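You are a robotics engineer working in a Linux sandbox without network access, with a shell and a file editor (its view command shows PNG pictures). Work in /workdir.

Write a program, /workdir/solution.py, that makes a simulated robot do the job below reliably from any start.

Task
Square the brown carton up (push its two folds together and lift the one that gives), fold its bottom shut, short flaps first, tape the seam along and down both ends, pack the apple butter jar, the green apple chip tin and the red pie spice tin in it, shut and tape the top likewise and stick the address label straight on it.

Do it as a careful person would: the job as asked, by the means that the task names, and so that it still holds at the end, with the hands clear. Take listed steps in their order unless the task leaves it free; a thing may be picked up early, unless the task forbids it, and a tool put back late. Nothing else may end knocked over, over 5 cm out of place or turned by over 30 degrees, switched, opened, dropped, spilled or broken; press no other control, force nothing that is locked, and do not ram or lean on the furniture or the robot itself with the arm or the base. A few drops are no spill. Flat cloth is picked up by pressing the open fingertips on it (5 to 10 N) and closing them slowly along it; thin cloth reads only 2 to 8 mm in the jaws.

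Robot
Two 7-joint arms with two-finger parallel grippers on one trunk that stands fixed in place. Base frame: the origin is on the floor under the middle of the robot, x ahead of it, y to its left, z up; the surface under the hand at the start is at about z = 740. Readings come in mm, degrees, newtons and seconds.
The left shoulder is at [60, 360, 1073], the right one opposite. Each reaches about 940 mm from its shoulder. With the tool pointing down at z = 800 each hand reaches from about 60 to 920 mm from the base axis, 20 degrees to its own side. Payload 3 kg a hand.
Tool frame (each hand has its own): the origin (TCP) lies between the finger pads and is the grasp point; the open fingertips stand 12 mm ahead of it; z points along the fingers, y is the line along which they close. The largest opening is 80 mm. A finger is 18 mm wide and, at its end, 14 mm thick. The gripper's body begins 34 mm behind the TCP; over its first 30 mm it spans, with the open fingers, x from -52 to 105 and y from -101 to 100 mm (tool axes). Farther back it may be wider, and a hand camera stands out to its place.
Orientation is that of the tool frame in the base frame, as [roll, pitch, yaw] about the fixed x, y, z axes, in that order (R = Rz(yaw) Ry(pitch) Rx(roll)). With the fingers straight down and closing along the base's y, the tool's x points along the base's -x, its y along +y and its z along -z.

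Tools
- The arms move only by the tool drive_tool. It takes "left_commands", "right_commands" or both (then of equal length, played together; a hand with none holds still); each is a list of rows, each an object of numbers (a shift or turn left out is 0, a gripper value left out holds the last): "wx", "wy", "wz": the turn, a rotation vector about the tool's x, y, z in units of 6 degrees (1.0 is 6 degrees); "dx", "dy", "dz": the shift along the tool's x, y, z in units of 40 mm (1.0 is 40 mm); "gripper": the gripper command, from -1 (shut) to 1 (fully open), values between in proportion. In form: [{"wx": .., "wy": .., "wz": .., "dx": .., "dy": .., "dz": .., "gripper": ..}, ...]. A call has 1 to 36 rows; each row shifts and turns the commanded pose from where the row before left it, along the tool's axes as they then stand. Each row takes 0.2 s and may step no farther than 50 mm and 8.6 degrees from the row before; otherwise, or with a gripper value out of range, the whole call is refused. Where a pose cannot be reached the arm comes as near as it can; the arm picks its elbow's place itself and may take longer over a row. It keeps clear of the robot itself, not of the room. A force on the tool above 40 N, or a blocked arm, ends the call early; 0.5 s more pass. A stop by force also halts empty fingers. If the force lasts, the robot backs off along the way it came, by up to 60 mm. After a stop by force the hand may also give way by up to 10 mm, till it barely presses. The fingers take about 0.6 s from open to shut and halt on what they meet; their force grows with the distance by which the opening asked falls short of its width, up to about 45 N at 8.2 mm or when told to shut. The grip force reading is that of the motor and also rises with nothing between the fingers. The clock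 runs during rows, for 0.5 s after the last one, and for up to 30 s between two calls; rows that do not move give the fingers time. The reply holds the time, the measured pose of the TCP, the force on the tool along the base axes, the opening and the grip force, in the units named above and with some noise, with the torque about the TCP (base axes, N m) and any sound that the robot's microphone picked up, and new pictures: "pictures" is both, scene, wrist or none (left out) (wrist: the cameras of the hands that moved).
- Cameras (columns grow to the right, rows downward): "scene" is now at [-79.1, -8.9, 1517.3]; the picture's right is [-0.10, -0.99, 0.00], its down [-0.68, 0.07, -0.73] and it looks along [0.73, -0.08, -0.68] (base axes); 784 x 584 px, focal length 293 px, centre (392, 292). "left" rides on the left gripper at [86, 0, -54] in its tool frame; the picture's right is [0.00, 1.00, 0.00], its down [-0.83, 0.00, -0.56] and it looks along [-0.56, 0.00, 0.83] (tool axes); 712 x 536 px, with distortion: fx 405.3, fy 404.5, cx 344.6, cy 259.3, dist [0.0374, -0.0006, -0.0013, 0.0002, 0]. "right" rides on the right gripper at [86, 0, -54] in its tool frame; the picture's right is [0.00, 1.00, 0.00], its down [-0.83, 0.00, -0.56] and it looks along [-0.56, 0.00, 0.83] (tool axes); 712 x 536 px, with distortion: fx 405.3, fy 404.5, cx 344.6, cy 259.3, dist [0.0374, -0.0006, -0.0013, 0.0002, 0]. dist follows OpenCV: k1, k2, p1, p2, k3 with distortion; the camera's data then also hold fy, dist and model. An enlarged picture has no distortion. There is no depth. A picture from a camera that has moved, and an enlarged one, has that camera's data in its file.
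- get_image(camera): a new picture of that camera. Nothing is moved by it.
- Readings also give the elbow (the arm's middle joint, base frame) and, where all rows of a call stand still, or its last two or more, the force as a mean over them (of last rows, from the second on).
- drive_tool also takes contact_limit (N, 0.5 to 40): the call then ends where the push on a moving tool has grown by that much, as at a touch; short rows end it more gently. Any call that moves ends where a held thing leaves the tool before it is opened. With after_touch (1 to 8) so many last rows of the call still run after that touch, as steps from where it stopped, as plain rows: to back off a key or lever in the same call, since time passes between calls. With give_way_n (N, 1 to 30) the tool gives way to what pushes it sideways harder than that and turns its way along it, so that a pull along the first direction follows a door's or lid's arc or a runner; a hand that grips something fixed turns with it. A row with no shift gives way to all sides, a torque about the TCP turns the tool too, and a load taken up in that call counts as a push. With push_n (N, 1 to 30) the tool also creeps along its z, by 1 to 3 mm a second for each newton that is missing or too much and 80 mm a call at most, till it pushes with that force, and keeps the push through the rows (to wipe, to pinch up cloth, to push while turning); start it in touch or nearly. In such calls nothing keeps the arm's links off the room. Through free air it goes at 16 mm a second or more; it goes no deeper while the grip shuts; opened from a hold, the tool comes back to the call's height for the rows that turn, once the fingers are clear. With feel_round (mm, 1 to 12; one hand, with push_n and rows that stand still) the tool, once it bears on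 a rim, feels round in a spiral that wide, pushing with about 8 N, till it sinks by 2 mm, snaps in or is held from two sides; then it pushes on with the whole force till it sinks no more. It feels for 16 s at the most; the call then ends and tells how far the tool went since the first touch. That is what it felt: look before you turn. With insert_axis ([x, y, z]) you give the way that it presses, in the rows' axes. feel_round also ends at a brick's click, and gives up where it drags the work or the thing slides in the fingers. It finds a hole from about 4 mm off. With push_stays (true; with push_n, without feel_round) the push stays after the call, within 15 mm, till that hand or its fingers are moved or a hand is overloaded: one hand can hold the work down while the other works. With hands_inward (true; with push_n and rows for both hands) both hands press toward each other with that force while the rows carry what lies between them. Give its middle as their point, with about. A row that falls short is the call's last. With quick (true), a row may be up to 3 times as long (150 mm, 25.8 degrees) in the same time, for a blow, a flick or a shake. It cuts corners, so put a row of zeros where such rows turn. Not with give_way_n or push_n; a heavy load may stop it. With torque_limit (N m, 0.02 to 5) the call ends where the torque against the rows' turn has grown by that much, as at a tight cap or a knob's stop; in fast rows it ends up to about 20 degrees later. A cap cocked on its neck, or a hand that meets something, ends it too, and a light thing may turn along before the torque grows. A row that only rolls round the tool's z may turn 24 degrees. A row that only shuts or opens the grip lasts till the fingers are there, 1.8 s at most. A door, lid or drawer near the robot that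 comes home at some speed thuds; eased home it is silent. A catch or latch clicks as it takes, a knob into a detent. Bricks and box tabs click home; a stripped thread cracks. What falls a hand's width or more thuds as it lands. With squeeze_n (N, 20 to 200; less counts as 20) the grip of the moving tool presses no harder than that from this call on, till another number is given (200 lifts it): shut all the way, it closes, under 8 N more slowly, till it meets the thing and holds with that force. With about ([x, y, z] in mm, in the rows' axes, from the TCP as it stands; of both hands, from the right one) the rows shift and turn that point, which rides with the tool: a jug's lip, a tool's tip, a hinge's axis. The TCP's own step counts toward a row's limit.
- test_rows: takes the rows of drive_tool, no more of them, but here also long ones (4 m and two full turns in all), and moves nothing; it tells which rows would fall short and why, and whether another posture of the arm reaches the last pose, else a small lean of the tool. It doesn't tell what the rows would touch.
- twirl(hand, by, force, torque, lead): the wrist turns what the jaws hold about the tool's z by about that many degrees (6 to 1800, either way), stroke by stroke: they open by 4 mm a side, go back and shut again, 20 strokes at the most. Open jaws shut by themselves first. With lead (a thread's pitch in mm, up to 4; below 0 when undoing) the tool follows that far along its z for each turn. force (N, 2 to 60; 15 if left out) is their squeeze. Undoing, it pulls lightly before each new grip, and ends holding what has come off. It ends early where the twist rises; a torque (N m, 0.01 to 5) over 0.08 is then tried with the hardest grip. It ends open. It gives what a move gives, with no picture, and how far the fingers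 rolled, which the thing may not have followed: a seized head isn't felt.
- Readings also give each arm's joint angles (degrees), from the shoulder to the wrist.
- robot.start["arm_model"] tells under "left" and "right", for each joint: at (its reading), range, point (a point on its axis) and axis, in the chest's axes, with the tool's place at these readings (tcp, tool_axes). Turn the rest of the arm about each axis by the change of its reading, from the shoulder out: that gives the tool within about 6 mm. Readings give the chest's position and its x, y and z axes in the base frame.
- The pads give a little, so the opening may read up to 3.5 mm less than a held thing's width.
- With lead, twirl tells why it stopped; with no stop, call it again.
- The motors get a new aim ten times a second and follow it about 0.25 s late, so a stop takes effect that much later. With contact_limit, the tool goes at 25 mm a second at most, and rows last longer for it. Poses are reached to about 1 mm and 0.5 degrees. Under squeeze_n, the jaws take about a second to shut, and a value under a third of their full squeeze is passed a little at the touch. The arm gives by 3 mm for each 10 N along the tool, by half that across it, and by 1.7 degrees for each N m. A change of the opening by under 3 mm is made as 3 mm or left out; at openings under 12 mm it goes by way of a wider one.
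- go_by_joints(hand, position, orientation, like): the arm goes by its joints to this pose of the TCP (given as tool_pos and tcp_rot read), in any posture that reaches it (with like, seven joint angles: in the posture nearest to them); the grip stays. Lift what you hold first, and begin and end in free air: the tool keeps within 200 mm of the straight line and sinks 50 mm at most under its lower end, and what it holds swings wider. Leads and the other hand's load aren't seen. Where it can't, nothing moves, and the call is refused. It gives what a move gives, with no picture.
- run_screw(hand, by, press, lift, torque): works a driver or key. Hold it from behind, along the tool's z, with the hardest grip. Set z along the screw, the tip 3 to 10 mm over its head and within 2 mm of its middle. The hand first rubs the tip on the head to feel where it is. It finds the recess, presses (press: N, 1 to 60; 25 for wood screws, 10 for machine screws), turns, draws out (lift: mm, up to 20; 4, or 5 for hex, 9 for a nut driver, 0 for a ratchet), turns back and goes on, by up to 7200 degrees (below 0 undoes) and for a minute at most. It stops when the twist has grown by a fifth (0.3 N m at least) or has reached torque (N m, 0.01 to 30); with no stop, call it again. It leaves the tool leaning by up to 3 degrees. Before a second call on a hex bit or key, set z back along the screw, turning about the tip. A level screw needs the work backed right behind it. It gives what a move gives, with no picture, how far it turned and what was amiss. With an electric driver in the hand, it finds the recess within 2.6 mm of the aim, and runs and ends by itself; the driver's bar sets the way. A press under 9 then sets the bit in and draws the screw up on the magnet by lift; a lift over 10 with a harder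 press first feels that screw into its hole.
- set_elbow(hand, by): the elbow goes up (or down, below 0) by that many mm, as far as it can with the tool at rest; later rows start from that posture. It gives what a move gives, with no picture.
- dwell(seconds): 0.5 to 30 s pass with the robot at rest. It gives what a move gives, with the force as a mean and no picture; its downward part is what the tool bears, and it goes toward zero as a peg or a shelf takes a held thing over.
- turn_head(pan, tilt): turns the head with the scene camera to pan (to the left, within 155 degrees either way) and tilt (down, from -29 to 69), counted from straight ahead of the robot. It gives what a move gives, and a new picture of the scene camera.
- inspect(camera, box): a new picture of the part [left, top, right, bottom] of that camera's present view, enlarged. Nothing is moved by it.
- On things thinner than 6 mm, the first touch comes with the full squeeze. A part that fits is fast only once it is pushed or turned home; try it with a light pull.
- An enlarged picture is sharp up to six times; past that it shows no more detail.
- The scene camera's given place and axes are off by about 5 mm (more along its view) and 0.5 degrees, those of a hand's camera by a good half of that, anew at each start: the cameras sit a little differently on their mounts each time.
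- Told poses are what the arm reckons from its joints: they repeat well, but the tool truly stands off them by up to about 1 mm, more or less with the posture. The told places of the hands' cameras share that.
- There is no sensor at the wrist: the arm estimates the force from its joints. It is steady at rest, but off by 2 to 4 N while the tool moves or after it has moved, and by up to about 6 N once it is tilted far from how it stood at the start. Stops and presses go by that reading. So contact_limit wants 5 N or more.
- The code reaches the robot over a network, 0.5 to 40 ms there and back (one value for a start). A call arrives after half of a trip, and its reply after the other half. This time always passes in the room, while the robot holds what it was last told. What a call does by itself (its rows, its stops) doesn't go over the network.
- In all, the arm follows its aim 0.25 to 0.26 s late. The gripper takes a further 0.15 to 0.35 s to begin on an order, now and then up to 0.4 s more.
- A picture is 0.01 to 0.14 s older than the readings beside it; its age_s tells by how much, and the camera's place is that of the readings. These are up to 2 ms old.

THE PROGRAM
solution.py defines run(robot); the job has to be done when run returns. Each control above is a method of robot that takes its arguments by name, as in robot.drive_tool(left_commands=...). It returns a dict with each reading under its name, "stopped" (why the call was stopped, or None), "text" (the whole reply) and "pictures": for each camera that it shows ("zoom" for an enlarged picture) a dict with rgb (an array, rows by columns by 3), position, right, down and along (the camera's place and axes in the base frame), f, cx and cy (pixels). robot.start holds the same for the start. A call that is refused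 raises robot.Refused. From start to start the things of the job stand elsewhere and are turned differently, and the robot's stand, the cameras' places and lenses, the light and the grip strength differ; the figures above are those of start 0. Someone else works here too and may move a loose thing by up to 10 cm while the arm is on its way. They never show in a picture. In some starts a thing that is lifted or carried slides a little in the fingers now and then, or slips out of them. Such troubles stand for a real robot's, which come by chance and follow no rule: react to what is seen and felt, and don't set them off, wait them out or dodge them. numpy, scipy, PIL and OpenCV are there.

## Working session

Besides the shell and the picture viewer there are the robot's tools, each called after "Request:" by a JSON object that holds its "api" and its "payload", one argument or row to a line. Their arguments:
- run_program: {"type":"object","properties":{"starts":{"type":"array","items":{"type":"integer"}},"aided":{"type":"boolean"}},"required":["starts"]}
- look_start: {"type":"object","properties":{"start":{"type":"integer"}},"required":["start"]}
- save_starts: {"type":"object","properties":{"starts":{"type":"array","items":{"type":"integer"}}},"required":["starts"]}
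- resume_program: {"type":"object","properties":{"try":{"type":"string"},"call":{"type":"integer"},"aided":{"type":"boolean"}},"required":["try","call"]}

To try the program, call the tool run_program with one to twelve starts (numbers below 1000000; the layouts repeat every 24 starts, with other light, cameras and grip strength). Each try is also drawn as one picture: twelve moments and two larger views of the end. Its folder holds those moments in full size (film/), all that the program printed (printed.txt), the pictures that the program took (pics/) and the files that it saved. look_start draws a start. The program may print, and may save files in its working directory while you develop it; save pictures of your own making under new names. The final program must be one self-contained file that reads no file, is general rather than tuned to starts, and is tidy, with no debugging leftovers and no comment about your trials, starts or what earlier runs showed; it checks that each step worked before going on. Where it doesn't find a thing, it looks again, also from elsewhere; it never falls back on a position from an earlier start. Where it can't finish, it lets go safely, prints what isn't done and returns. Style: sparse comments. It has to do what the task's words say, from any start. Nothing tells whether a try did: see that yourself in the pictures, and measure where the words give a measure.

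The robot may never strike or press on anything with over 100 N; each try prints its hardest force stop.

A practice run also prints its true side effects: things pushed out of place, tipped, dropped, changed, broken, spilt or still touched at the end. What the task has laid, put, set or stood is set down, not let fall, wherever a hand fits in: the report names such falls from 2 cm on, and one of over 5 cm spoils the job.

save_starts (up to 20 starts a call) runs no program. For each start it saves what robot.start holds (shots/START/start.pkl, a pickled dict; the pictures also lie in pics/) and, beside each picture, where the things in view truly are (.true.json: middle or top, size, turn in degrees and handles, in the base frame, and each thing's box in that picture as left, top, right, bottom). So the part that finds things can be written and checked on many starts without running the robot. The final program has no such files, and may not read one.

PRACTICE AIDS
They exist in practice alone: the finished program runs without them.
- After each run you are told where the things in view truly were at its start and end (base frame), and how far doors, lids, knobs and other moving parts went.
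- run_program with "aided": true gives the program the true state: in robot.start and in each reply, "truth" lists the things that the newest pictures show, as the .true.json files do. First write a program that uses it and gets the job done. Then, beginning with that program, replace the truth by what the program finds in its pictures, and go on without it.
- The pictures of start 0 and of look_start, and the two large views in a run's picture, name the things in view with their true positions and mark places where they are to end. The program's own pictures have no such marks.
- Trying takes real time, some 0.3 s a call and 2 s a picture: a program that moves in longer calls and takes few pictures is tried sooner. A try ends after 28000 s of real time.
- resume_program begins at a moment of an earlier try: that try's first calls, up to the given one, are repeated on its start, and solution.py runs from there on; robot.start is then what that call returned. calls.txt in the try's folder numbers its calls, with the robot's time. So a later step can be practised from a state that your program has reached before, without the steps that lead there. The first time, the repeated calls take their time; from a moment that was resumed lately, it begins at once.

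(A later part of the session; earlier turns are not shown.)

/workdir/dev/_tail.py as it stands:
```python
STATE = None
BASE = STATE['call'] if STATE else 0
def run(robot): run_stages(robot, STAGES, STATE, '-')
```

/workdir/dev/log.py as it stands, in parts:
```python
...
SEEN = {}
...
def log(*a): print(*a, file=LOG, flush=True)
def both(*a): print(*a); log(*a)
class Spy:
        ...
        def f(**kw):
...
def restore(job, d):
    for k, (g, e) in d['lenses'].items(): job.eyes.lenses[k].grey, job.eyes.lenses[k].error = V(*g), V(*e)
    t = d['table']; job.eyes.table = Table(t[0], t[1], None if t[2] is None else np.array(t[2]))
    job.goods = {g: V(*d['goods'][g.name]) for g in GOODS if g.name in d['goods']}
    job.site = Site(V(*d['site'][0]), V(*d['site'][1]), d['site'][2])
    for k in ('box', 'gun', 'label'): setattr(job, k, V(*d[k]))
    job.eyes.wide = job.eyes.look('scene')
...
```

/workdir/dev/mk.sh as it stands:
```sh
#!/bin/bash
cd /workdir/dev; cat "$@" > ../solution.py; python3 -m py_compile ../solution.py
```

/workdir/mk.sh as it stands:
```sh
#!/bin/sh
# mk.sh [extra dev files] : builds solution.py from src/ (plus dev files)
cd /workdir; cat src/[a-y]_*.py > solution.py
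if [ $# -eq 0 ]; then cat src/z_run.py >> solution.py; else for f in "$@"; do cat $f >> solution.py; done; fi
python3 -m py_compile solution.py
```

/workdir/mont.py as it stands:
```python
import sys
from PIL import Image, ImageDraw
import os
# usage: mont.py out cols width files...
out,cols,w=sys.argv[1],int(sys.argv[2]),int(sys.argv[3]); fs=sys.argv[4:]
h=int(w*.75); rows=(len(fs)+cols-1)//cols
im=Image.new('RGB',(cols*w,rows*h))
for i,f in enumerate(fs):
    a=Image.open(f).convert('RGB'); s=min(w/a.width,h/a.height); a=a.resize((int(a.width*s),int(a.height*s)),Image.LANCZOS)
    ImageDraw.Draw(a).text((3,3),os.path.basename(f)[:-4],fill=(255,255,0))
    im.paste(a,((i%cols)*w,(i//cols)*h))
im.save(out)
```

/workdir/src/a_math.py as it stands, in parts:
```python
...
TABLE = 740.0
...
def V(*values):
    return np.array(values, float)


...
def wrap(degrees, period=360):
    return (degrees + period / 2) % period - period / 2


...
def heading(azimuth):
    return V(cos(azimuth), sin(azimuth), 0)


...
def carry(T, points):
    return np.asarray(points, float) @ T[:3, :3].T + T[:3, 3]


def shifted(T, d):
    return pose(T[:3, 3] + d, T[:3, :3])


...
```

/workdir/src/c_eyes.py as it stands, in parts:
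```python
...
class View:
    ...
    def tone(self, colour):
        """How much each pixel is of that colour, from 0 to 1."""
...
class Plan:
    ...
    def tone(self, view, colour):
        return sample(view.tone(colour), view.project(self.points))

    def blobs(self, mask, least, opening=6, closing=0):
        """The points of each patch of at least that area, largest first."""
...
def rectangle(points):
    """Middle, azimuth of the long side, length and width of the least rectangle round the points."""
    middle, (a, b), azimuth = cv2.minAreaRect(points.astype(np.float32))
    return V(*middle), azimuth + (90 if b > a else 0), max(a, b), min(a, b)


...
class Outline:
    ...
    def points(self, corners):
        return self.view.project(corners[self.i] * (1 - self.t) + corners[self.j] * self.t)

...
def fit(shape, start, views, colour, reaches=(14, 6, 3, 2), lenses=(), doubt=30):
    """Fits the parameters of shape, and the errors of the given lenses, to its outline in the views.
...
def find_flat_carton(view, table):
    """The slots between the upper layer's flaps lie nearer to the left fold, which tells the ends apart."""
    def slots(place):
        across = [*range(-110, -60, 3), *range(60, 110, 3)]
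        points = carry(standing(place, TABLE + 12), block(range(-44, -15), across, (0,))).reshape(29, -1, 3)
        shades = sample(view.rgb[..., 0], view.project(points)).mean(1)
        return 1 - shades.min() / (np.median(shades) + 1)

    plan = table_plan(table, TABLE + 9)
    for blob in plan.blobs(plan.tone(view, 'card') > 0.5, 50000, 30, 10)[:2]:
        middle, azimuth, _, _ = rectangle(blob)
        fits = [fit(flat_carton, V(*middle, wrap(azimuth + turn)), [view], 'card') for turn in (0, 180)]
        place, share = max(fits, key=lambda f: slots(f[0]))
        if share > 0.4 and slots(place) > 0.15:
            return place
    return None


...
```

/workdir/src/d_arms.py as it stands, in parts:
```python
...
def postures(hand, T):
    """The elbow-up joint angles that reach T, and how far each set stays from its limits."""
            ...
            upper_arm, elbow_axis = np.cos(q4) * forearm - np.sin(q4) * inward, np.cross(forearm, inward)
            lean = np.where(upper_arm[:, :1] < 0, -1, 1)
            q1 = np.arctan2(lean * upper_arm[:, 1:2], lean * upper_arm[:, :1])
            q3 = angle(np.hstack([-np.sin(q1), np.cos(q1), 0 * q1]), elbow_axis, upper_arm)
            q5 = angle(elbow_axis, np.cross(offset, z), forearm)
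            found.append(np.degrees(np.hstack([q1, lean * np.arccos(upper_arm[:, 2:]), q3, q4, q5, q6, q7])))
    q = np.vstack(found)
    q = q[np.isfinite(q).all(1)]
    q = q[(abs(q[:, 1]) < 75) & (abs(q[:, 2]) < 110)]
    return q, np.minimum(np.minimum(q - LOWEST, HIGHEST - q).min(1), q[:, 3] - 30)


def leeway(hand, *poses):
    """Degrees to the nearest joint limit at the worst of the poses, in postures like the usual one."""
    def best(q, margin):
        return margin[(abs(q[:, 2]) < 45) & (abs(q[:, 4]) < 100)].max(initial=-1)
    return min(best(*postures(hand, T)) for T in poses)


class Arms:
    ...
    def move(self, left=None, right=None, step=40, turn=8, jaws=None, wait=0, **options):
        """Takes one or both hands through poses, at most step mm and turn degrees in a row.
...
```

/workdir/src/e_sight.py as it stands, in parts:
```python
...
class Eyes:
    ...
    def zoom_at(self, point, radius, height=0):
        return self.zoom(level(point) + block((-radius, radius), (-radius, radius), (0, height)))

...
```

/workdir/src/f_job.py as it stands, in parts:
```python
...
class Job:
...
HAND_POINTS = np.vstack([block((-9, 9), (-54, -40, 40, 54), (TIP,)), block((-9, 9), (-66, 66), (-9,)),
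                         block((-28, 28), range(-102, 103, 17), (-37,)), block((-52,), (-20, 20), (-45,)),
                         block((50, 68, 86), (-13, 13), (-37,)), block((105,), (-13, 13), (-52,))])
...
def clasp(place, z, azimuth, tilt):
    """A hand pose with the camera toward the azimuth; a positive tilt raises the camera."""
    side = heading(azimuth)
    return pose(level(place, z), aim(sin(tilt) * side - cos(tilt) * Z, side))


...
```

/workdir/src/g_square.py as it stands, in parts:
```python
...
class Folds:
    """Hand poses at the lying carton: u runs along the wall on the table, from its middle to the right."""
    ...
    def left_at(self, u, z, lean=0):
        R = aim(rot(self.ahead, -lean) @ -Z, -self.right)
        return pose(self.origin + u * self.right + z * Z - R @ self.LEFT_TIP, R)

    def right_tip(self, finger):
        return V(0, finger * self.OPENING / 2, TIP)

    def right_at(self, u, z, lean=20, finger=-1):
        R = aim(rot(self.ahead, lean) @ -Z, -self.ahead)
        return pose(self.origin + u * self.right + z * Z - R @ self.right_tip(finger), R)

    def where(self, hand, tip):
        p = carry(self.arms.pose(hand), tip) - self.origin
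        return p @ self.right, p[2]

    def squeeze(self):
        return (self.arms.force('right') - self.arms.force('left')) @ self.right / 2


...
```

```bash
cd /workdir; tail -42 runs/041_start0/log.txt | cut -c1-210 | head -32; echo; sed -n '/slide_carton/,$p' runs/041_start7/log.txt | cut -c1-200 | tail -48
```

```text
89 [133.3] inspe slide_carton:916>locate_flat_carton:764  [613.0, 99.0, 742.0] -90.0 0
90 [137.3] drive square_up:1025>slide_carton:921 |l p613.3,28.4,772.8 F-1.0,-0.8,0.1 o79.9 g0 q25,42,6,103,-7,35,35 
91 [138.8] drive square_up:1025>slide_carton:922 |l p614.4,28.9,763.8 F-5.1,2.3,17.0 o79.9 g0 q25,44,6,103,-7,33,35 
92 [140.2] drive square_up:1025>slide_carton:923 |l p614.5,28.8,763.9 F-2.9,0.8,11.5 o79.9 g0 q25,44,6,103,-7,33,35 
93 [141.7] drive square_up:1025>slide_carton:927 |l p612.4,38.9,764.0 F3.1,-2.1,9.9 o79.9 g0 q25,43,6,105,-7,32,35 
94 [143.3] drive square_up:1025>slide_carton:929 |l p609.4,39.6,877.7 F-0.9,0.6,-0.8 o79.9 g0 q24,29,7,107,-5,44,34 
95 [147.2] drive locate_flat_carton:763>home:638 |l p450.7,450.2,1050.2 F-0.1,-0.7,-0.6 o79.9 g0 q1,-25,-14,147,-7,58,-8 |r p450.1,-450.8,1049.6 F-0.5,0.3,0.4 o79.9 g0 q-12,-24,-1,147,-0,57,-13 
96 [147.2] inspe slide_carton:916>locate_flat_carton:764  [612.0, 107.0, 742.0] -90.0 0
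97 [150.8] drive square_up:1026>open_carton:967 |l p611.0,228.6,881.4 F-1.4,0.0,-0.9 o45.1 g0 q17,19,-4,124,2,37,-78 |r p612.5,-133.5,887.3 F-2.1,0.3,-0.3 o35.8 g0 q6,22,14,121,25,34,-2 
98 [152.1] drive square_up:1026>open_carton:968 |l p611.0,229.0,781.7 F-0.6,0.3,0.1 o45.1 g0 q17,32,-4,122,5,26,-80 |r p612.7,-133.7,792.2 F-1.5,0.3,0.8 o35.8 g0 q6,34,15,119,27,24,-7 
99 [154.1] drive square_up:1026>open_carton:969 |l p611.1,229.1,754.0 F-0.2,0.0,0.0 o45.1 g0 q17,36,-3,121,5,23,-80 |r p612.9,-133.6,763.3 F-1.2,0.2,0.7 o35.8 g0 q6,38,15,117,27,22,-8 
100 [155.8] drive square_up:1026>open_carton:972 |l p610.7,216.7,753.5 F-0.1,1.0,-0.5 o45.1 g0 q18,36,-3,120,5,23,-78 |r p613.0,-122.2,763.1 F-1.4,0.1,-0.2 o35.8 g0 q7,39,15,117,27,22,-7 
101 [157.4] drive square_up:1026>open_carton:972 |l p611.2,214.6,753.5 F-1.2,13.7,1.5 o45.1 g0 q18,36,-3,120,4,24,-78 |r p614.0,-120.8,763.5 F-1.0,-12.4,0.4 o37.0 g6 q8,39,14,116,26,22,-6 
102 [158.9] drive square_up:1026>open_carton:972 |l p611.7,213.9,753.5 F0.1,28.5,2.8 o45.1 g0 q19,36,-4,120,4,24,-77 |r p615.5,-120.1,763.6 F-0.6,-27.0,0.5 o38.4 g13 q9,39,14,116,26,22,-5 
103 [160.6] drive square_up:1026>open_carton:972 |l p611.5,213.9,753.6 F-2.3,31.4,3.4 o45.1 g0 q19,36,-4,120,4,24,-77 |r p616.1,-119.8,763.6 F-0.8,-29.9,-0.1 o38.9 g14 q9,39,14,116,26,22,-5 
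104 [163.1] drive open_carton:988>follow:986 |l p611.6,209.7,753.3 F-1.1,22.4,1.6 o45.1 g0 q19,36,-3,120,4,24,-77 |r p615.3,-122.5,804.8 F-0.7,-19.8,1.2 o37.9 g8 q8,33,14,118,26,25,-4 
105 [166.8] drive open_carton:989>follow:986 |l p612.0,179.7,753.8 F-1.1,-5.4,6.6 o45.1 g1 q3,38,14,120,16,20,-90 |r p618.5,-136.1,874.4 F-1.2,0.1,-0.1 o49.7 g0 q8,24,12,120,23,33,-0 STOP stopped in row 16 (rig
FAILED square at call 105: stopped in row 16 (right hand): the force on the tool passed its limit at 46 N (the readings are from after the stop); the commanded pose is now the measured one
Traceback (most recent call last):
  File "solution.py", line 1109, in run_stages
    try: f(job)
         ~^^^^^
  File "solution.py", line 1117, in <lambda>
    STAGES = [('look', lambda j: j.attempt(look_round)), ('room', make_room), ('square', lambda j: j.attempt(square_up, tries=1)),
                                                                                                   ~~~~~~~~~^^^^^^^^^^^^^^^^^^^^
  File "solution.py", line 751, in attempt
    return step(self, *arguments)
  File "solution.py", line 1026, in square_up
    overbend(job, open_carton(job), 15)
                  ~~~~~~~~~~~^^^^^
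  File "solution.py", line 989, in open_carton
    follow([(30, 4, 0, 0), (40, 2, 0, 0), (48, 1, 0, 0), (54, 1, 2, 14), (62, 1, 4, 27), (72, 0, 7, 38),

82 [117.6] inspe search:724>zoom_across:686 left wall=2.0 [610.0, 270.0, 742.0] -87.0 0
83 [119.7] drive search:728>look_over:689 |l p594.1,500.6,1065.9 F-0.2,0.2,-1.4 o80.0 g0 q-3,1,-12,118,0,61,-15 
84 [119.7] get_i search:728>look_over:690 left wall=2.0 [610.0, 270.0, 742.0] -87.0 0
85 [122.2] drive search:728>look_over:689 |l p594.4,250.3,1066.4 F1.3,0.9,-1.6 o80.0 g0 q10,-0,2,119,0,61,12 
86 [122.2] get_i search:728>look_over:690 left wall=2.0 right wall=2.0 [610.0, 270.0, 742.0] -87.0 0
87 [124.5] drive search:730>home:638 |l p449.8,450.3,1049.8 F0.5,0.1,-1.6 o80.0 g0 q-2,-25,-11,147,-5,58,-8 
88 [128.0] drive square_up:1026>open_carton:967 |l p605.9,394.3,881.4 F-0.8,0.2,-0.9 o45.1 g0 q6,17,-9,128,4,36,-94 |r p618.8,33.6,889.6 F-2.5,-0.3,0.9 o36.1 g0 q21,33,12,104,19,36,14 
89 [129.3] drive square_up:1026>open_carton:968 |l p606.0,394.1,782.6 F0.1,0.4,-0.6 o45.1 g0 q5,30,-8,126,9,25,-98 |r p618.0,33.6,795.4 F-1.0,-0.6,3.7 o36.1 g0 q21,44,13,102,20,27,10 
90 [131.2] drive square_up:1026>open_carton:969 |l p605.8,394.0,753.4 F0.1,1.4,-1.1 o45.1 g0 q4,34,-6,125,10,22,-98 |r p618.2,33.2,765.2 F-1.6,0.2,1.5 o36.1 g0 q21,47,13,100,20,25,9 
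91 [133.0] drive square_up:1026>open_carton:972 |l p605.6,382.4,753.5 F-0.1,1.4,-1.3 o45.1 g0 q5,34,-6,125,10,22,-97 |r p617.7,45.3,765.6 F-0.3,-0.3,0.2 o36.1 g0 q23,48,13,99,20,25,11 
92 [135.0] drive square_up:1026>open_carton:972 |l p606.2,379.9,753.5 F-0.5,14.3,0.1 o45.1 g0 q6,34,-7,125,9,22,-96 |r p618.8,47.3,765.4 F-1.4,-14.9,1.4 o39.6 g6 q24,48,12,98,19,26,12 
93 [136.5] drive square_up:1026>open_carton:972 |l p606.4,378.7,754.1 F-1.0,27.8,0.4 o45.1 g0 q6,34,-7,125,9,22,-95 |r p621.1,48.1,765.5 F-2.3,-28.0,3.3 o42.1 g12 q24,49,11,98,19,27,13 
94 [138.2] drive square_up:1026>open_carton:972 |l p606.2,378.3,754.2 F-1.7,32.0,0.1 o45.1 g0 q6,34,-7,125,9,22,-95 |r p622.4,48.1,765.6 F-1.4,-31.6,2.2 o42.6 g14 q24,49,11,97,18,27,13 
95 [140.5] drive open_carton:988>follow:986 |l p606.4,372.9,753.5 F0.2,20.4,-0.6 o45.1 g0 q6,34,-7,125,9,22,-95 |r p620.3,47.8,807.5 F0.4,-17.0,3.7 o40.2 g8 q24,43,12,100,19,29,14 
96 [146.6] drive open_carton:989>follow:986 |l p611.3,253.5,769.6 F-1.4,7.4,-2.3 o45.1 g0 q-27,40,31,121,44,30,-130 |r p618.5,49.7,902.3 F-0.4,-2.1,5.9 o36.1 g0 q23,33,12,102,18,37,16 
97 [148.7] drive square_up:1026>open_carton:992 |r p618.2,64.6,902.0 F-3.1,-6.1,15.0 o36.3 g0 q25,34,12,100,17,38,18 
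98 [150.6] drive square_up:1026>open_carton:994 |l p609.0,295.4,789.3 F-0.3,2.1,-1.7 o45.1 g0 q-31,37,30,122,42,35,-130 
99 [154.5] drive square_up:1026>open_carton:995 |l p449.4,449.4,1050.2 F0.6,-1.0,-1.0 o45.1 g0 q-46,-28,31,147,17,60,-26 
100 [156.0] drive square_up:1026>overbend:1002 |r p616.5,93.0,897.4 F-0.6,0.5,7.3 o35.4 g0 q27,37,12,96,16,38,20 
101 [158.9] drive square_up:1026>overbend:1008 |r p612.5,158.8,860.7 F-1.3,0.3,1.3 o36.3 g0 q41,50,2,74,2,53,38 
102 [161.1] drive square_up:1026>overbend:1009 |r p612.5,160.0,858.7 F-2.7,0.3,7.9 o36.1 g0 q41,51,2,74,2,53,38 
103 [176.6] dwell square_up:1026>overbend:1010 |l p449.7,449.3,1049.9 F0.4,-0.7,-1.7 o45.1 g0 q-46,-28,31,147,17,60,-27 |r p612.7,159.9,858.7 F-2.4,0.4,8.0 o36.1 g0 q41,51,2,74,2,53,38 
104 [181.1] drive square_up:1026>overbend:1013 |r p616.8,63.5,911.1 F-0.5,2.4,0.1 o36.3 g0 q35,35,2,93,3,50,32 
105 [185.3] drive square_up:1026>overbend:1014 |r p449.4,-449.3,1046.7 F-1.4,0.9,-0.4 o36.3 g0 q9,-26,-21,147,-10,58,-5 
106 [186.3] drive locate_box:769>home:638 |l p450.3,450.5,1050.0 F0.4,-0.4,-1.6 o45.1 g0 q-46,-28,31,146,17,60,-27 |r p450.3,-450.5,1049.7 F-1.3,0.2,-0.3 o36.3 g0 q9,-26,-21,147,-10,58,-4 
107 [188.4] go_by home:641>swing:620 |l p450.5,450.1,1050.2 F0.8,1.5,0.4 o45.1 g0 q5,-26,-17,147,-9,58,-6 
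108 [188.4] inspe _logged_box:1102>locate_box:770 left wall=91.3 [616.0, 143.0, 742.0] -87.0 0
      box opened up [616.6 144.7 -87.1] [90.9]
== square done, call 108, t=188 box [616.6 144.7 -87.1]
109 [189.4] drive locate_box:769>home:638 |l p449.3,450.0,1050.4 F0.0,1.0,-0.8 o45.1 g0 q5,-26,-17,147,-8,58,-6 |r p450.3,-450.2,1050.5 F0.2,-0.1,1.0 o36.3 g0 q9,-26,-21,147,-10,58,-4 
110 [189.4] inspe _logged_box:1102>locate_box:770 left wall=91.3 [616.0, 143.0, 742.0] -87.0 0
      box opened up [616.6 144.8 -87. ] [90.9]
111 [193.4] drive stand_bottom_up:1049>hang_by_flap:1037 |l p470.1,138.3,918.5 F-0.9,1.4,-0.5 o78.0 g0 q-32,3,71,156,-128,56,69 
112 [194.8] drive stand_bottom_up:1049>hang_by_flap:1038 |l p521.8,141.0,899.7 F0.5,1.2,-0.9 o78.0 g0 q-29,19,62,150,-137,64,62 
113 [197.1] drive stand_bottom_up:1049>hang_by_flap:1039 |l p521.1,140.9,900.3 F-0.7,1.0,1.2 o5.3 g21 q-29,19,62,150,-138,65,62 
114 [203.7] drive <lambda>:1118>stand_bottom_up:1052 |l p608.8,100.2,1005.4 F1.2,0.6,-2.1 o3.5 g19 q-3,16,31,110,-10,57,33 
115 [205.8] drive <lambda>:1118>stand_bottom_up:1053 |l p608.6,100.6,960.8 F-0.7,0.8,-1.1 o3.5 g20 q-2,20,29,112,-12,51,34 
116 [207.1] drive <lambda>:1118>stand_bottom_up:1054 |l p608.6,100.7,960.8 F-0.8,0.9,-0.6 o30.4 g0 q-2,20,29,112,-12,51,34 
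117 [208.4] drive <lambda>:1118>stand_bottom_up:1055 |l p608.6,100.3,1020.7 F-0.3,1.0,-1.9 o30.4 g0 q-3,15,30,109,-9,59,32 
== stand done, call 117, t=208 box [610.   28.4   1. ]
118 [211.1] drive locate_box:769>home:638 |l p448.9,449.9,1048.2 F0.6,0.0,-0.1 o30.4 g0 q-20,-25,6,147,3,57,-15 |r p450.3,-449.9,1050.4 F-0.9,0.7,0.0 o36.3 g0 q9,-26,-21,147,-10,58,-4 
119 [212.6] go_by home:641>swing:620 |l p450.3,450.2,1050.1 F0.3,0.1,-1.3 o30.4 g0 q5,-26,-17,147,-9,58,-6 
120 [212.6] inspe _logged_box:1102>locate_box:770  [603.0, -43.0, 861.0] 1.0 90
121 [216.0] drive locate_box:780>look_over:689 |l p521.7,28.2,1157.7 F-0.1,1.2,-1.6 o79.8 g0 q23,1,13,105,0,74,37 
122 [216.0] get_i locate_box:780>look_over:690 front T=1.3 left wall=86.4 right wall=86.4 [603.0, -43.0, 861.0] 1.0 90
      box bottom up [607.4  30.5   1.2] [ 1.   0.3  0.   0.3 86.5]
== see done, call 122, t=216 box [607.4  30.5   1.2]
done to see, call 122
```

```bash
cd /workdir; grep -n -A12 'take_good' runs/041_start0/log.txt | grep -v 'home\|inspe' | cut -c1-130 | sed -n '1,400p' | grep -i 'get_i\|stop\|heard' ; grep -n 'slide_carton\|locate_flat\|search' runs/041_start7/log.txt | cut -c1-130 | tail -22; ls runs/041_start7/pics | grep png | tail -22 | tr '\n' ' '
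cat > t10.py <<'EOF'
from lib import *
for p in ((920,117),(938,204),(904,62)):
  for tilt in (-25,-35,-42,-50,-58):
    r=[]
    for az in (150,165,180):
        T=clasp(p,TABLE+70-18,az,tilt); q,m=postures('left',T); q2,m2=postures('left',shifted(T,110*Z))
        r.append(f"{leeway('left',T):.0f}/{leeway('left',shifted(T,110*Z)):.0f} q4={q[:,3].max(initial=0):.0f}")
    print(p,tilt,r,f'low {carry(T,HAND_POINTS)[:,2].min()-740:.0f}')
EOF
python3 t10.py
```

```text
33:32 [37.2] get_i put_one_aside:892>take_good:846 left wall=2.0 [646.0, -33.0, 742.0] -85.0 0
48:47 [60.3] get_i put_one_aside:892>take_good:846 left wall=2.0 [646.0, -33.0, 742.0] -85.0 0
59:58 [75.0] get_i put_one_aside:892>take_good:846 left wall=2.0 [646.0, -33.0, 742.0] -85.0 0
75:74 [100.5] get_i put_one_aside:892>take_good:846 left wall=2.0 [646.0, -33.0, 742.0] -85.0 0
58:57 [78.2] inspe search:724>zoom_across:686  [697.0, 163.0, 742.0] -79.0 0
59:58 [79.3] drive search:721>home:638 |l p450.1,449.8,1049.2 F1.4,0.7,-1.4 o79.8 g0 q5,-26,-17,147,-9,58,-6 |r p450.4,-450.3,1049
60:59 [79.3] inspe search:724>zoom_across:686  [697.0, 163.0, 742.0] -79.0 0
61:60 [80.4] drive search:721>home:638 |l p450.0,449.9,1050.1 F2.7,0.9,-1.5 o79.8 g0 q5,-25,-17,147,-8,58,-6 |r p450.2,-449.2,1050
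62:61 [80.4] inspe search:724>zoom_across:686  [697.0, 163.0, 742.0] -79.0 0
73:71 [100.3] drive locate_flat_carton:763>home:638 |l p448.6,450.1,1050.1 F-1.0,0.0,-1.3 o80.0 g0 q0,-25,-13,147,-6,58,-8 |r p449
74:72 [100.3] inspe slide_carton:916>locate_flat_carton:764  [697.0, 163.0, 742.0] -79.0 0
75:73 [104.0] drive square_up:1025>slide_carton:921 |l p710.6,94.7,775.6 F-0.5,-0.2,-0.4 o80.0 g0 q20,50,2,87,-2,43,28 
76:74 [105.6] drive square_up:1025>slide_carton:922 |l p711.6,94.0,764.4 F-4.1,3.0,12.4 o79.8 g0 q20,52,2,87,-2,41,28 
77:75 [106.9] drive square_up:1025>slide_carton:923 |l p711.8,93.9,764.4 F-4.3,3.1,12.6 o79.8 g0 q20,52,2,87,-2,41,28 
78:76 [111.8] drive square_up:1025>slide_carton:927 |l p612.9,202.8,764.3 F4.1,-0.1,12.0 o80.0 g0 q12,35,4,120,-4,24,14 
79:77 [113.3] drive square_up:1025>slide_carton:929 |l p610.2,203.1,877.8 F0.0,0.1,-1.7 o80.0 g0 q11,20,5,122,-3,38,13 
80:78 [116.4] drive locate_flat_carton:763>home:638 |l p449.7,450.2,1049.0 F0.5,0.2,-2.0 o80.0 g0 q-3,-25,-9,147,-4,57,-10 |r p450
81:79 [116.4] inspe slide_carton:916>locate_flat_carton:764 left wall=2.0 [610.0, 270.0, 742.0] -87.0 0
82:80 [117.6] drive search:721>home:638 |l p450.4,449.9,1050.0 F-1.0,0.3,-1.4 o80.0 g0 q-3,-24,-9,147,-5,58,-9 |r p450.0,-450.3,10
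83:81 [117.6] inspe search:724>zoom_across:686 left wall=2.0 [610.0, 270.0, 742.0] -87.0 0
84:82 [117.6] inspe search:724>zoom_across:686 left wall=2.0 [610.0, 270.0, 742.0] -87.0 0
85:83 [119.7] drive search:728>look_over:689 |l p594.1,500.6,1065.9 F-0.2,0.2,-1.4 o80.0 g0 q-3,1,-12,118,0,61,-15 
86:84 [119.7] get_i search:728>look_over:690 left wall=2.0 [610.0, 270.0, 742.0] -87.0 0
87:85 [122.2] drive search:728>look_over:689 |l p594.4,250.3,1066.4 F1.3,0.9,-1.6 o80.0 g0 q10,-0,2,119,0,61,12 
88:86 [122.2] get_i search:728>look_over:690 left wall=2.0 right wall=2.0 [610.0, 270.0, 742.0] -87.0 0
89:87 [124.5] drive search:730>home:638 |l p449.8,450.3,1049.8 F0.5,0.1,-1.6 o80.0 g0 q-2,-25,-11,147,-5,58,-8 
030_zoom.png 032_zoom.png 034_zoom.png 038_left.png 048_zoom.png 051_zoom.png 053_zoom.png 056_left.png 068_zoom.png 070_zoom.png 072_zoom.png 076_left.png 087_zoom.png 096_zoom.png 098_zoom.png 099_zoom.png 102_left.png 104_left.png 133_zoom.png 135_zoom.png 147_zoom.png 149_left.png (920, 117) -25 ['-1/-1 q4=0', '-1/-1 q4=0', '-1/-1 q4=0'] low 37
(920, 117) -35 ['-1/19 q4=0', '-1/22 q4=0', '-1/19 q4=0'] low 33
(920, 117) -42 ['-1/27 q4=0', '-1/29 q4=0', '-1/27 q4=0'] low 20
(920, 117) -50 ['-1/32 q4=0', '-1/33 q4=0', '-1/32 q4=0'] low 5
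(920, 117) -58 ['-1/31 q4=0', '-1/28 q4=0', '-1/31 q4=0'] low -9
(938, 204) -25 ['-1/-1 q4=0', '-1/-1 q4=0', '-1/-1 q4=0'] low 37
(938, 204) -35 ['-1/19 q4=0', '-1/23 q4=0', '-1/22 q4=0'] low 33
(938, 204) -42 ['-1/27 q4=0', '-1/30 q4=0', '-1/29 q4=0'] low 20
(938, 204) -50 ['-1/32 q4=0', '-1/34 q4=0', '-1/34 q4=0'] low 5
(938, 204) -58 ['-1/31 q4=0', '-1/28 q4=0', '-1/30 q4=0'] low -9
(904, 62) -25 ['-1/-1 q4=0', '-1/-1 q4=0', '-1/-1 q4=0'] low 37
(904, 62) -35 ['-1/19 q4=0', '-1/20 q4=0', '-1/16 q4=0'] low 33
(904, 62) -42 ['-1/27 q4=0', '-1/28 q4=0', '-1/25 q4=0'] low 20
(904, 62) -50 ['-1/32 q4=0', '-1/32 q4=0', '-1/30 q4=0'] low 5
(904, 62) -58 ['-1/30 q4=0', '-1/28 q4=0', '-1/30 q4=0'] low -9
```

```bash
cd /workdir; sed -i 's/abs(q\[:, 1\]) < 75/abs(q[:, 1]) < 92/' src/d_arms.py; python3 t10.py | grep -v -e '-50\|-58'; ls runs/041_start0/pics | grep left.png | tr '\n' ' '; python3 mont.py v/a.png 3 600 runs/041_start7/pics/096_zoom.png runs/041_start7/pics/149_left.png $(ls runs/041_start0/pics/*left.png | sed -n '4,7p')
```

```text
(920, 117) -25 ['-1/-1 q4=0', '-1/-1 q4=0', '-1/-1 q4=0'] low 37
(920, 117) -35 ['-1/19 q4=0', '1/22 q4=31', '-1/19 q4=0'] low 33
(920, 117) -42 ['12/27 q4=42', '14/29 q4=44', '11/27 q4=41'] low 20
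(938, 204) -25 ['-1/-1 q4=0', '-1/-1 q4=0', '-1/-1 q4=0'] low 37
(938, 204) -35 ['-1/19 q4=0', '6/23 q4=36', '4/22 q4=34'] low 33
(938, 204) -42 ['12/27 q4=42', '15/30 q4=45', '15/29 q4=45'] low 20
(904, 62) -25 ['-1/-1 q4=0', '-1/-1 q4=0', '-1/-1 q4=0'] low 37
(904, 62) -35 ['-1/19 q4=0', '-1/20 q4=0', '-1/16 q4=0'] low 33
(904, 62) -42 ['11/27 q4=41', '12/28 q4=42', '7/25 q4=37'] low 20
000_left.png 005_left.png 008_left.png 037_left.png 056_left.png 069_left.png 089_left.png 
```

View /workdir/v/a.png

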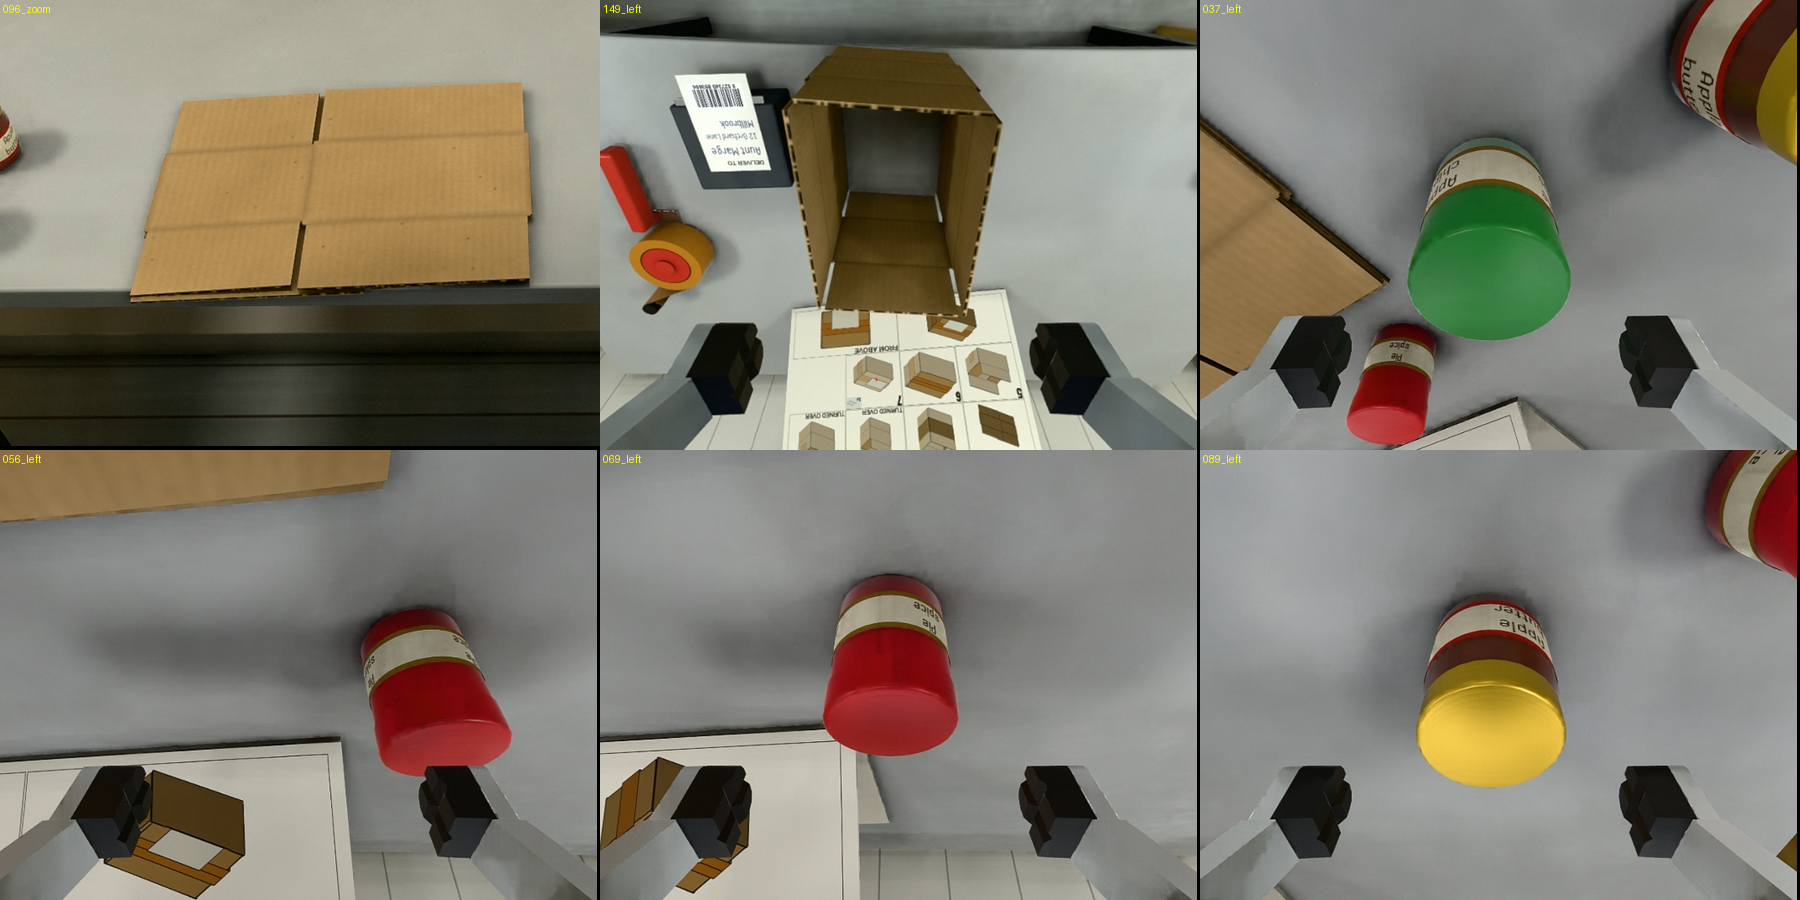

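```bash
cd /workdir; python3 - <<'EOF'
s=open('src/c_eyes.py').read()
s=s.replace("""    for blob in plan.blobs(plan.tone(view, 'card') > 0.5, 50000, 30, 10)[:2]:
        middle, azimuth, _, _ = rectangle(blob)
        fits = [fit(flat_carton, V(*middle, wrap(azimuth + turn)), [view], 'card') for turn in (0, 180)]
        place, share = max(fits, key=lambda f: slots(f[0]))
""","""    card = (plan.tone(view, 'card') > 0.5) & (plan.points[..., 0] > table.front - 15)
    for blob in plan.blobs(card, 45000, 30, 10)[:2]:
        middle, azimuth, _, _ = rectangle(blob)
        starts = [V(*middle, wrap(azimuth + turn)) for turn in (0, 90, 180, 270)]
        fits = [fit(flat_carton, start, [view], 'card', (25, 14, 6, 3, 2)) for start in starts]
        place, share = max(fits, key=lambda f: min(f[1], 0.5) + slots(f[0]))
""")
open('src/c_eyes.py','w').write(s)
EOF
cat > dev/x2.py <<'EOF'
BASE = 96
def run(robot):
    spy = Spy(robot); job = Job(spy); restore(job, STATE); arms = job.arms
    job.box = V(611.5, 37.5, -90)
    folds = Folds(arms, job.box, 2)
    first = True
    for F, ll, zl, lr, zr in ((20, 12, 3, 20, 8), (30, 12, 3, 20, 8), (30, 12, 1.5, 20, 8), (30, 0, 1.5, 20, 8), (30, 12, 3, 20, 6), (30, 12, 3, 20, 9.5), (30, 12, 4.5, 20, 8), (12, 12, 3, 20, 8)):
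        L = lambda u, z=zl: folds.left_at(u, z, ll)
        R = lambda u, z=zr: folds.right_at(u, z, lr)
        if first: arms.move(L(-114, 130), R(254, 130), jaws={'left': 45, 'right': 36}); first = False
        arms.move(L(-114, 30), R(254, 35), step=30)
        arms.move(L(-114), R(254), step=6, wait=2)
        idle, inward = folds.squeeze(), 12
        for _ in range(6):
            arms.move(L(inward - 114), R(254 - inward), step=3, wait=2)
            if folds.squeeze() - idle > F - 2 or inward > 34: break
            inward += min(8, (F + 1 - folds.squeeze() + idle) * 0.42)
        out = f'{(F, ll, zl, lr, zr)} in={inward:.0f}'
        def note():
            job.eyes.zoom_at(job.box, 230)
            w = SEEN.get('brown carton left wall') or SEEN.get('brown carton right wall') or SEEN.get('brown carton back wall')
            l, r = folds.where('left', folds.LEFT_TIP), folds.where('right', folds.right_tip(-1))
            return f" | F{folds.squeeze() - idle:.0f} d{r[0] - l[0]:.1f} z{l[1]:.1f},{r[1]:.1f} w{w and w['now']}"
        out += note()
        for dz in (8, 24):
            arms.move(L(inward - 114), R(254 - inward, zr + dz), step=5, wait=2); out += note()
        both(out)
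        arms.move(L(-108), R(248), step=5); arms.move(L(-116), R(256), step=5)
        job.eyes.zoom_at(job.box, 230); c = SEEN.get('brown carton'); w = SEEN.get('brown carton left wall'); both('   ', c and (c['centre'], c['yaw']), w and w['now'])
        if c: folds = Folds(arms, V(*(V(*c['centre']) + 70 * heading(c['yaw']))[:2], c['yaw']), 2)
EOF
cat > x.sh <<'EOF'
#!/bin/sh
# x.sh dev/file.py state.json
cd /workdir; echo "STATE = _json.loads('''$(cat $2)''')" > dev/_tail.py; ./mk.sh dev/log.py dev/_tail.py $1
EOF
chmod +x x.sh; ./x.sh dev/x2.py runs/041_start0/state_room.json
```

```text
(no output)
```

Request:
{"api": "resume_program", "payload": {
  "try": "041_start0",
  "call": 96,
  "aided": true
}}

```text
start 0: the program ran to its end; ended at 272 s after 112 calls; force stops 0; side effects: none; picture: runs/042_start0/film.png
truly, at the start (base frame, mm): brown carton middle [646.0, -33.0, 742.0], turned -85.0 degrees; apple butter jar middle [726.0, 272.0, 773.0], turned 1.0 degrees; brown carton inside top [601.0, -38.0, 813.0], turned -85.0 degrees; green apple chip tin middle [732.0, 158.0, 775.0], turned -71.0 degrees; red pie spice tin middle [810.0, 46.0, 767.0], turned 113.0 degrees; address label middle [626.0, -371.0, 815.0], turned -71.0 degrees; brown carton back bottom flap middle [573.0, -181.0, 751.0], turned to 0.0 degrees (shut 90.0, open 0.0); label feeder middle [650.0, -362.0, 777.0], turned -71.0 degrees; brown carton back wall middle [659.0, -173.0, 751.0], turned to 178.0 degrees (shut 90.0, open 0.0); brown carton left bottom flap middle [561.0, -11.0, 748.0], turned to 0.0 degrees (shut 90.0, open 0.0); brown carton left wall middle [643.0, -3.0, 748.0], turned to 2.0 degrees (shut 90.0, open 0.0); brown carton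 front bottom flap middle [560.0, -42.0, 742.0], turned to 0.0 degrees (shut 90.0, open 0.0); brown carton back top flap middle [745.0, -164.0, 751.0], turned to 0.0 degrees (shut 90.0, open 0.0); brown carton left top flap middle [725.0, 5.0, 748.0], turned to 0.0 degrees (shut 90.0, open 0.0); brown carton front top flap middle [731.0, -25.0, 742.0], turned to 0.0 degrees (shut 90.0, open 0.0)
truly, at the end (base frame, mm): brown carton middle [610.0, 104.0, 742.0], turned -90.0 degrees; apple butter jar middle [758.0, 374.0, 773.0], turned 1.0 degrees; brown carton inside top [565.0, 104.0, 813.0], turned -90.0 degrees; green apple chip tin middle [558.0, 375.0, 775.0], turned -41.0 degrees; red pie spice tin middle [660.0, 373.0, 767.0], turned 82.0 degrees; address label middle [626.0, -371.0, 815.0], turned -71.0 degrees; brown carton right wall middle [609.0, -66.0, 744.0], turned to 2.0 degrees (shut 90.0, open 0.0); brown carton left wall middle [610.0, 134.0, 748.0], turned to 2.0 degrees (shut 90.0, open 0.0); brown carton back wall middle [609.0, -36.0, 751.0], turned to 178.0 degrees (shut 90.0, open 0.0); brown carton right bottom flap middle [527.0, -66.0, 744.0], turned to -0.1 degrees (shut 90.0, open 0.0); brown carton right top flap middle [692.0, -67.0, 744.0], turned to -0.1 degrees (shut 90.0, open 0.0); brown carton left bottom flap middle [528.0, 134.0, 748.0], turned to 0.0 degrees (shut 90.0, open 0.0); brown carton left top flap middle [692.0, 134.0, 748.0], turned to 0.0 degrees (shut 90.0, open 0.0); brown carton back bottom flap middle [523.0, -36.0, 750.0], turned to 0.1 degrees (shut 90.0, open 0.0); brown carton back top flap middle [696.0, -36.0, 750.0], turned to 0.1 degrees (shut 90.0, open 0.0); brown carton front bottom flap middle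 [524.0, 104.0, 742.0], turned to 0.0 degrees (shut 90.0, open 0.0)
truly, parts that move: brown carton back bottom flap turns from 90 (shut) to 0 (open) degrees: 0 at the start, 0 to 0.1 on the way, 0.1 at the end; brown carton back wall turns from 90 (shut) to 0 (open) degrees: 178 at the start, 167.3 to 178 on the way, 178 at the end; brown carton left bottom flap turns from 90 (shut) to 0 (open) degrees: 0 at the start, 0 to 0 on the way, 0 at the end; brown carton left wall turns from 90 (shut) to 0 (open) degrees: 2 at the start, 2 to 12.7 on the way, 2 at the end; brown carton front bottom flap turns from 90 (shut) to 0 (open) degrees: 0 at the start, 0 to 0 on the way, 0 at the end; brown carton back top flap turns from 90 (shut) to 0 (open) degrees: 0 at the start, 0 to 0.1 on the way, 0.1 at the end; brown carton left top flap turns from 90 (shut) to 0 (open) degrees: 0 at the start, 0 to 0 on the way, 0 at the end; brown carton front top flap turns from 90 (shut) to 0 (open) degrees: 0 at the start, 0 to 0 on the way, 0 at the end
(20, 12, 3, 20, 8) in=23 | F19 d338.0 z3.9,8.0 w2.0 | F19 d338.4 z3.8,15.1 w2.0 | F17 d335.8 z3.8,32.3 w11.7
    ([611.0, 107.0, 742.0], -90.0) 2.0
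(30, 12, 3, 20, 8) in=30 | F30 d337.4 z3.7,8.4 w2.0 | F30 d337.1 z3.7,16.3 w5.2 | F28 d334.9 z3.6,34.5 w12.7
    ([611.0, 107.0, 742.0], -90.0) 2.0
(30, 12, 1.5, 20, 8) in=30 | F30 d337.1 z3.6,8.7 w2.0 | F30 d336.9 z3.6,16.9 w5.5 | F28 d334.4 z3.5,34.6 w12.6
    ([611.0, 106.0, 742.0], -90.0) 2.0
(30, 0, 1.5, 20, 8) in=29 | F30 d337.7 z1.4,9.9 w2.0 | F30 d337.5 z1.4,18.5 w5.5 | F28 d335.3 z1.4,34.7 w12.4
    ([611.0, 106.0, 742.0], -90.0) 2.0
(30, 12, 3, 20, 6) in=29 | F30 d337.2 z3.7,7.6 w2.0 | F30 d337.3 z3.7,15.0 w2.0 | F29 d336.9 z3.7,31.9 w2.1
    ([610.0, 105.0, 742.0], -90.0) 2.0
(30, 12, 3, 20, 9.5) in=29 | F31 d337.0 z3.6,12.0 w2.0 | F30 d336.5 z3.6,20.3 w5.4 | F28 d334.3 z3.5,37.2 w12.6
    ([610.0, 104.0, 742.0], -90.0) 2.0
(30, 12, 4.5, 20, 8) in=29 | F30 d337.0 z4.5,10.1 w2.0 | F29 d336.8 z4.4,18.8 w5.6 | F28 d334.5 z4.4,35.6 w12.6
    ([610.0, 104.0, 742.0], -90.0) 2.0
(12, 12, 3, 20, 8) in=19 | F12 d338.3 z3.7,10.4 w2.0 | F12 d338.2 z3.7,18.7 w2.0 | F12 d337.3 z3.7,34.8 w2.0
    ([610.0, 104.0, 742.0], -90.0) 2.0
```

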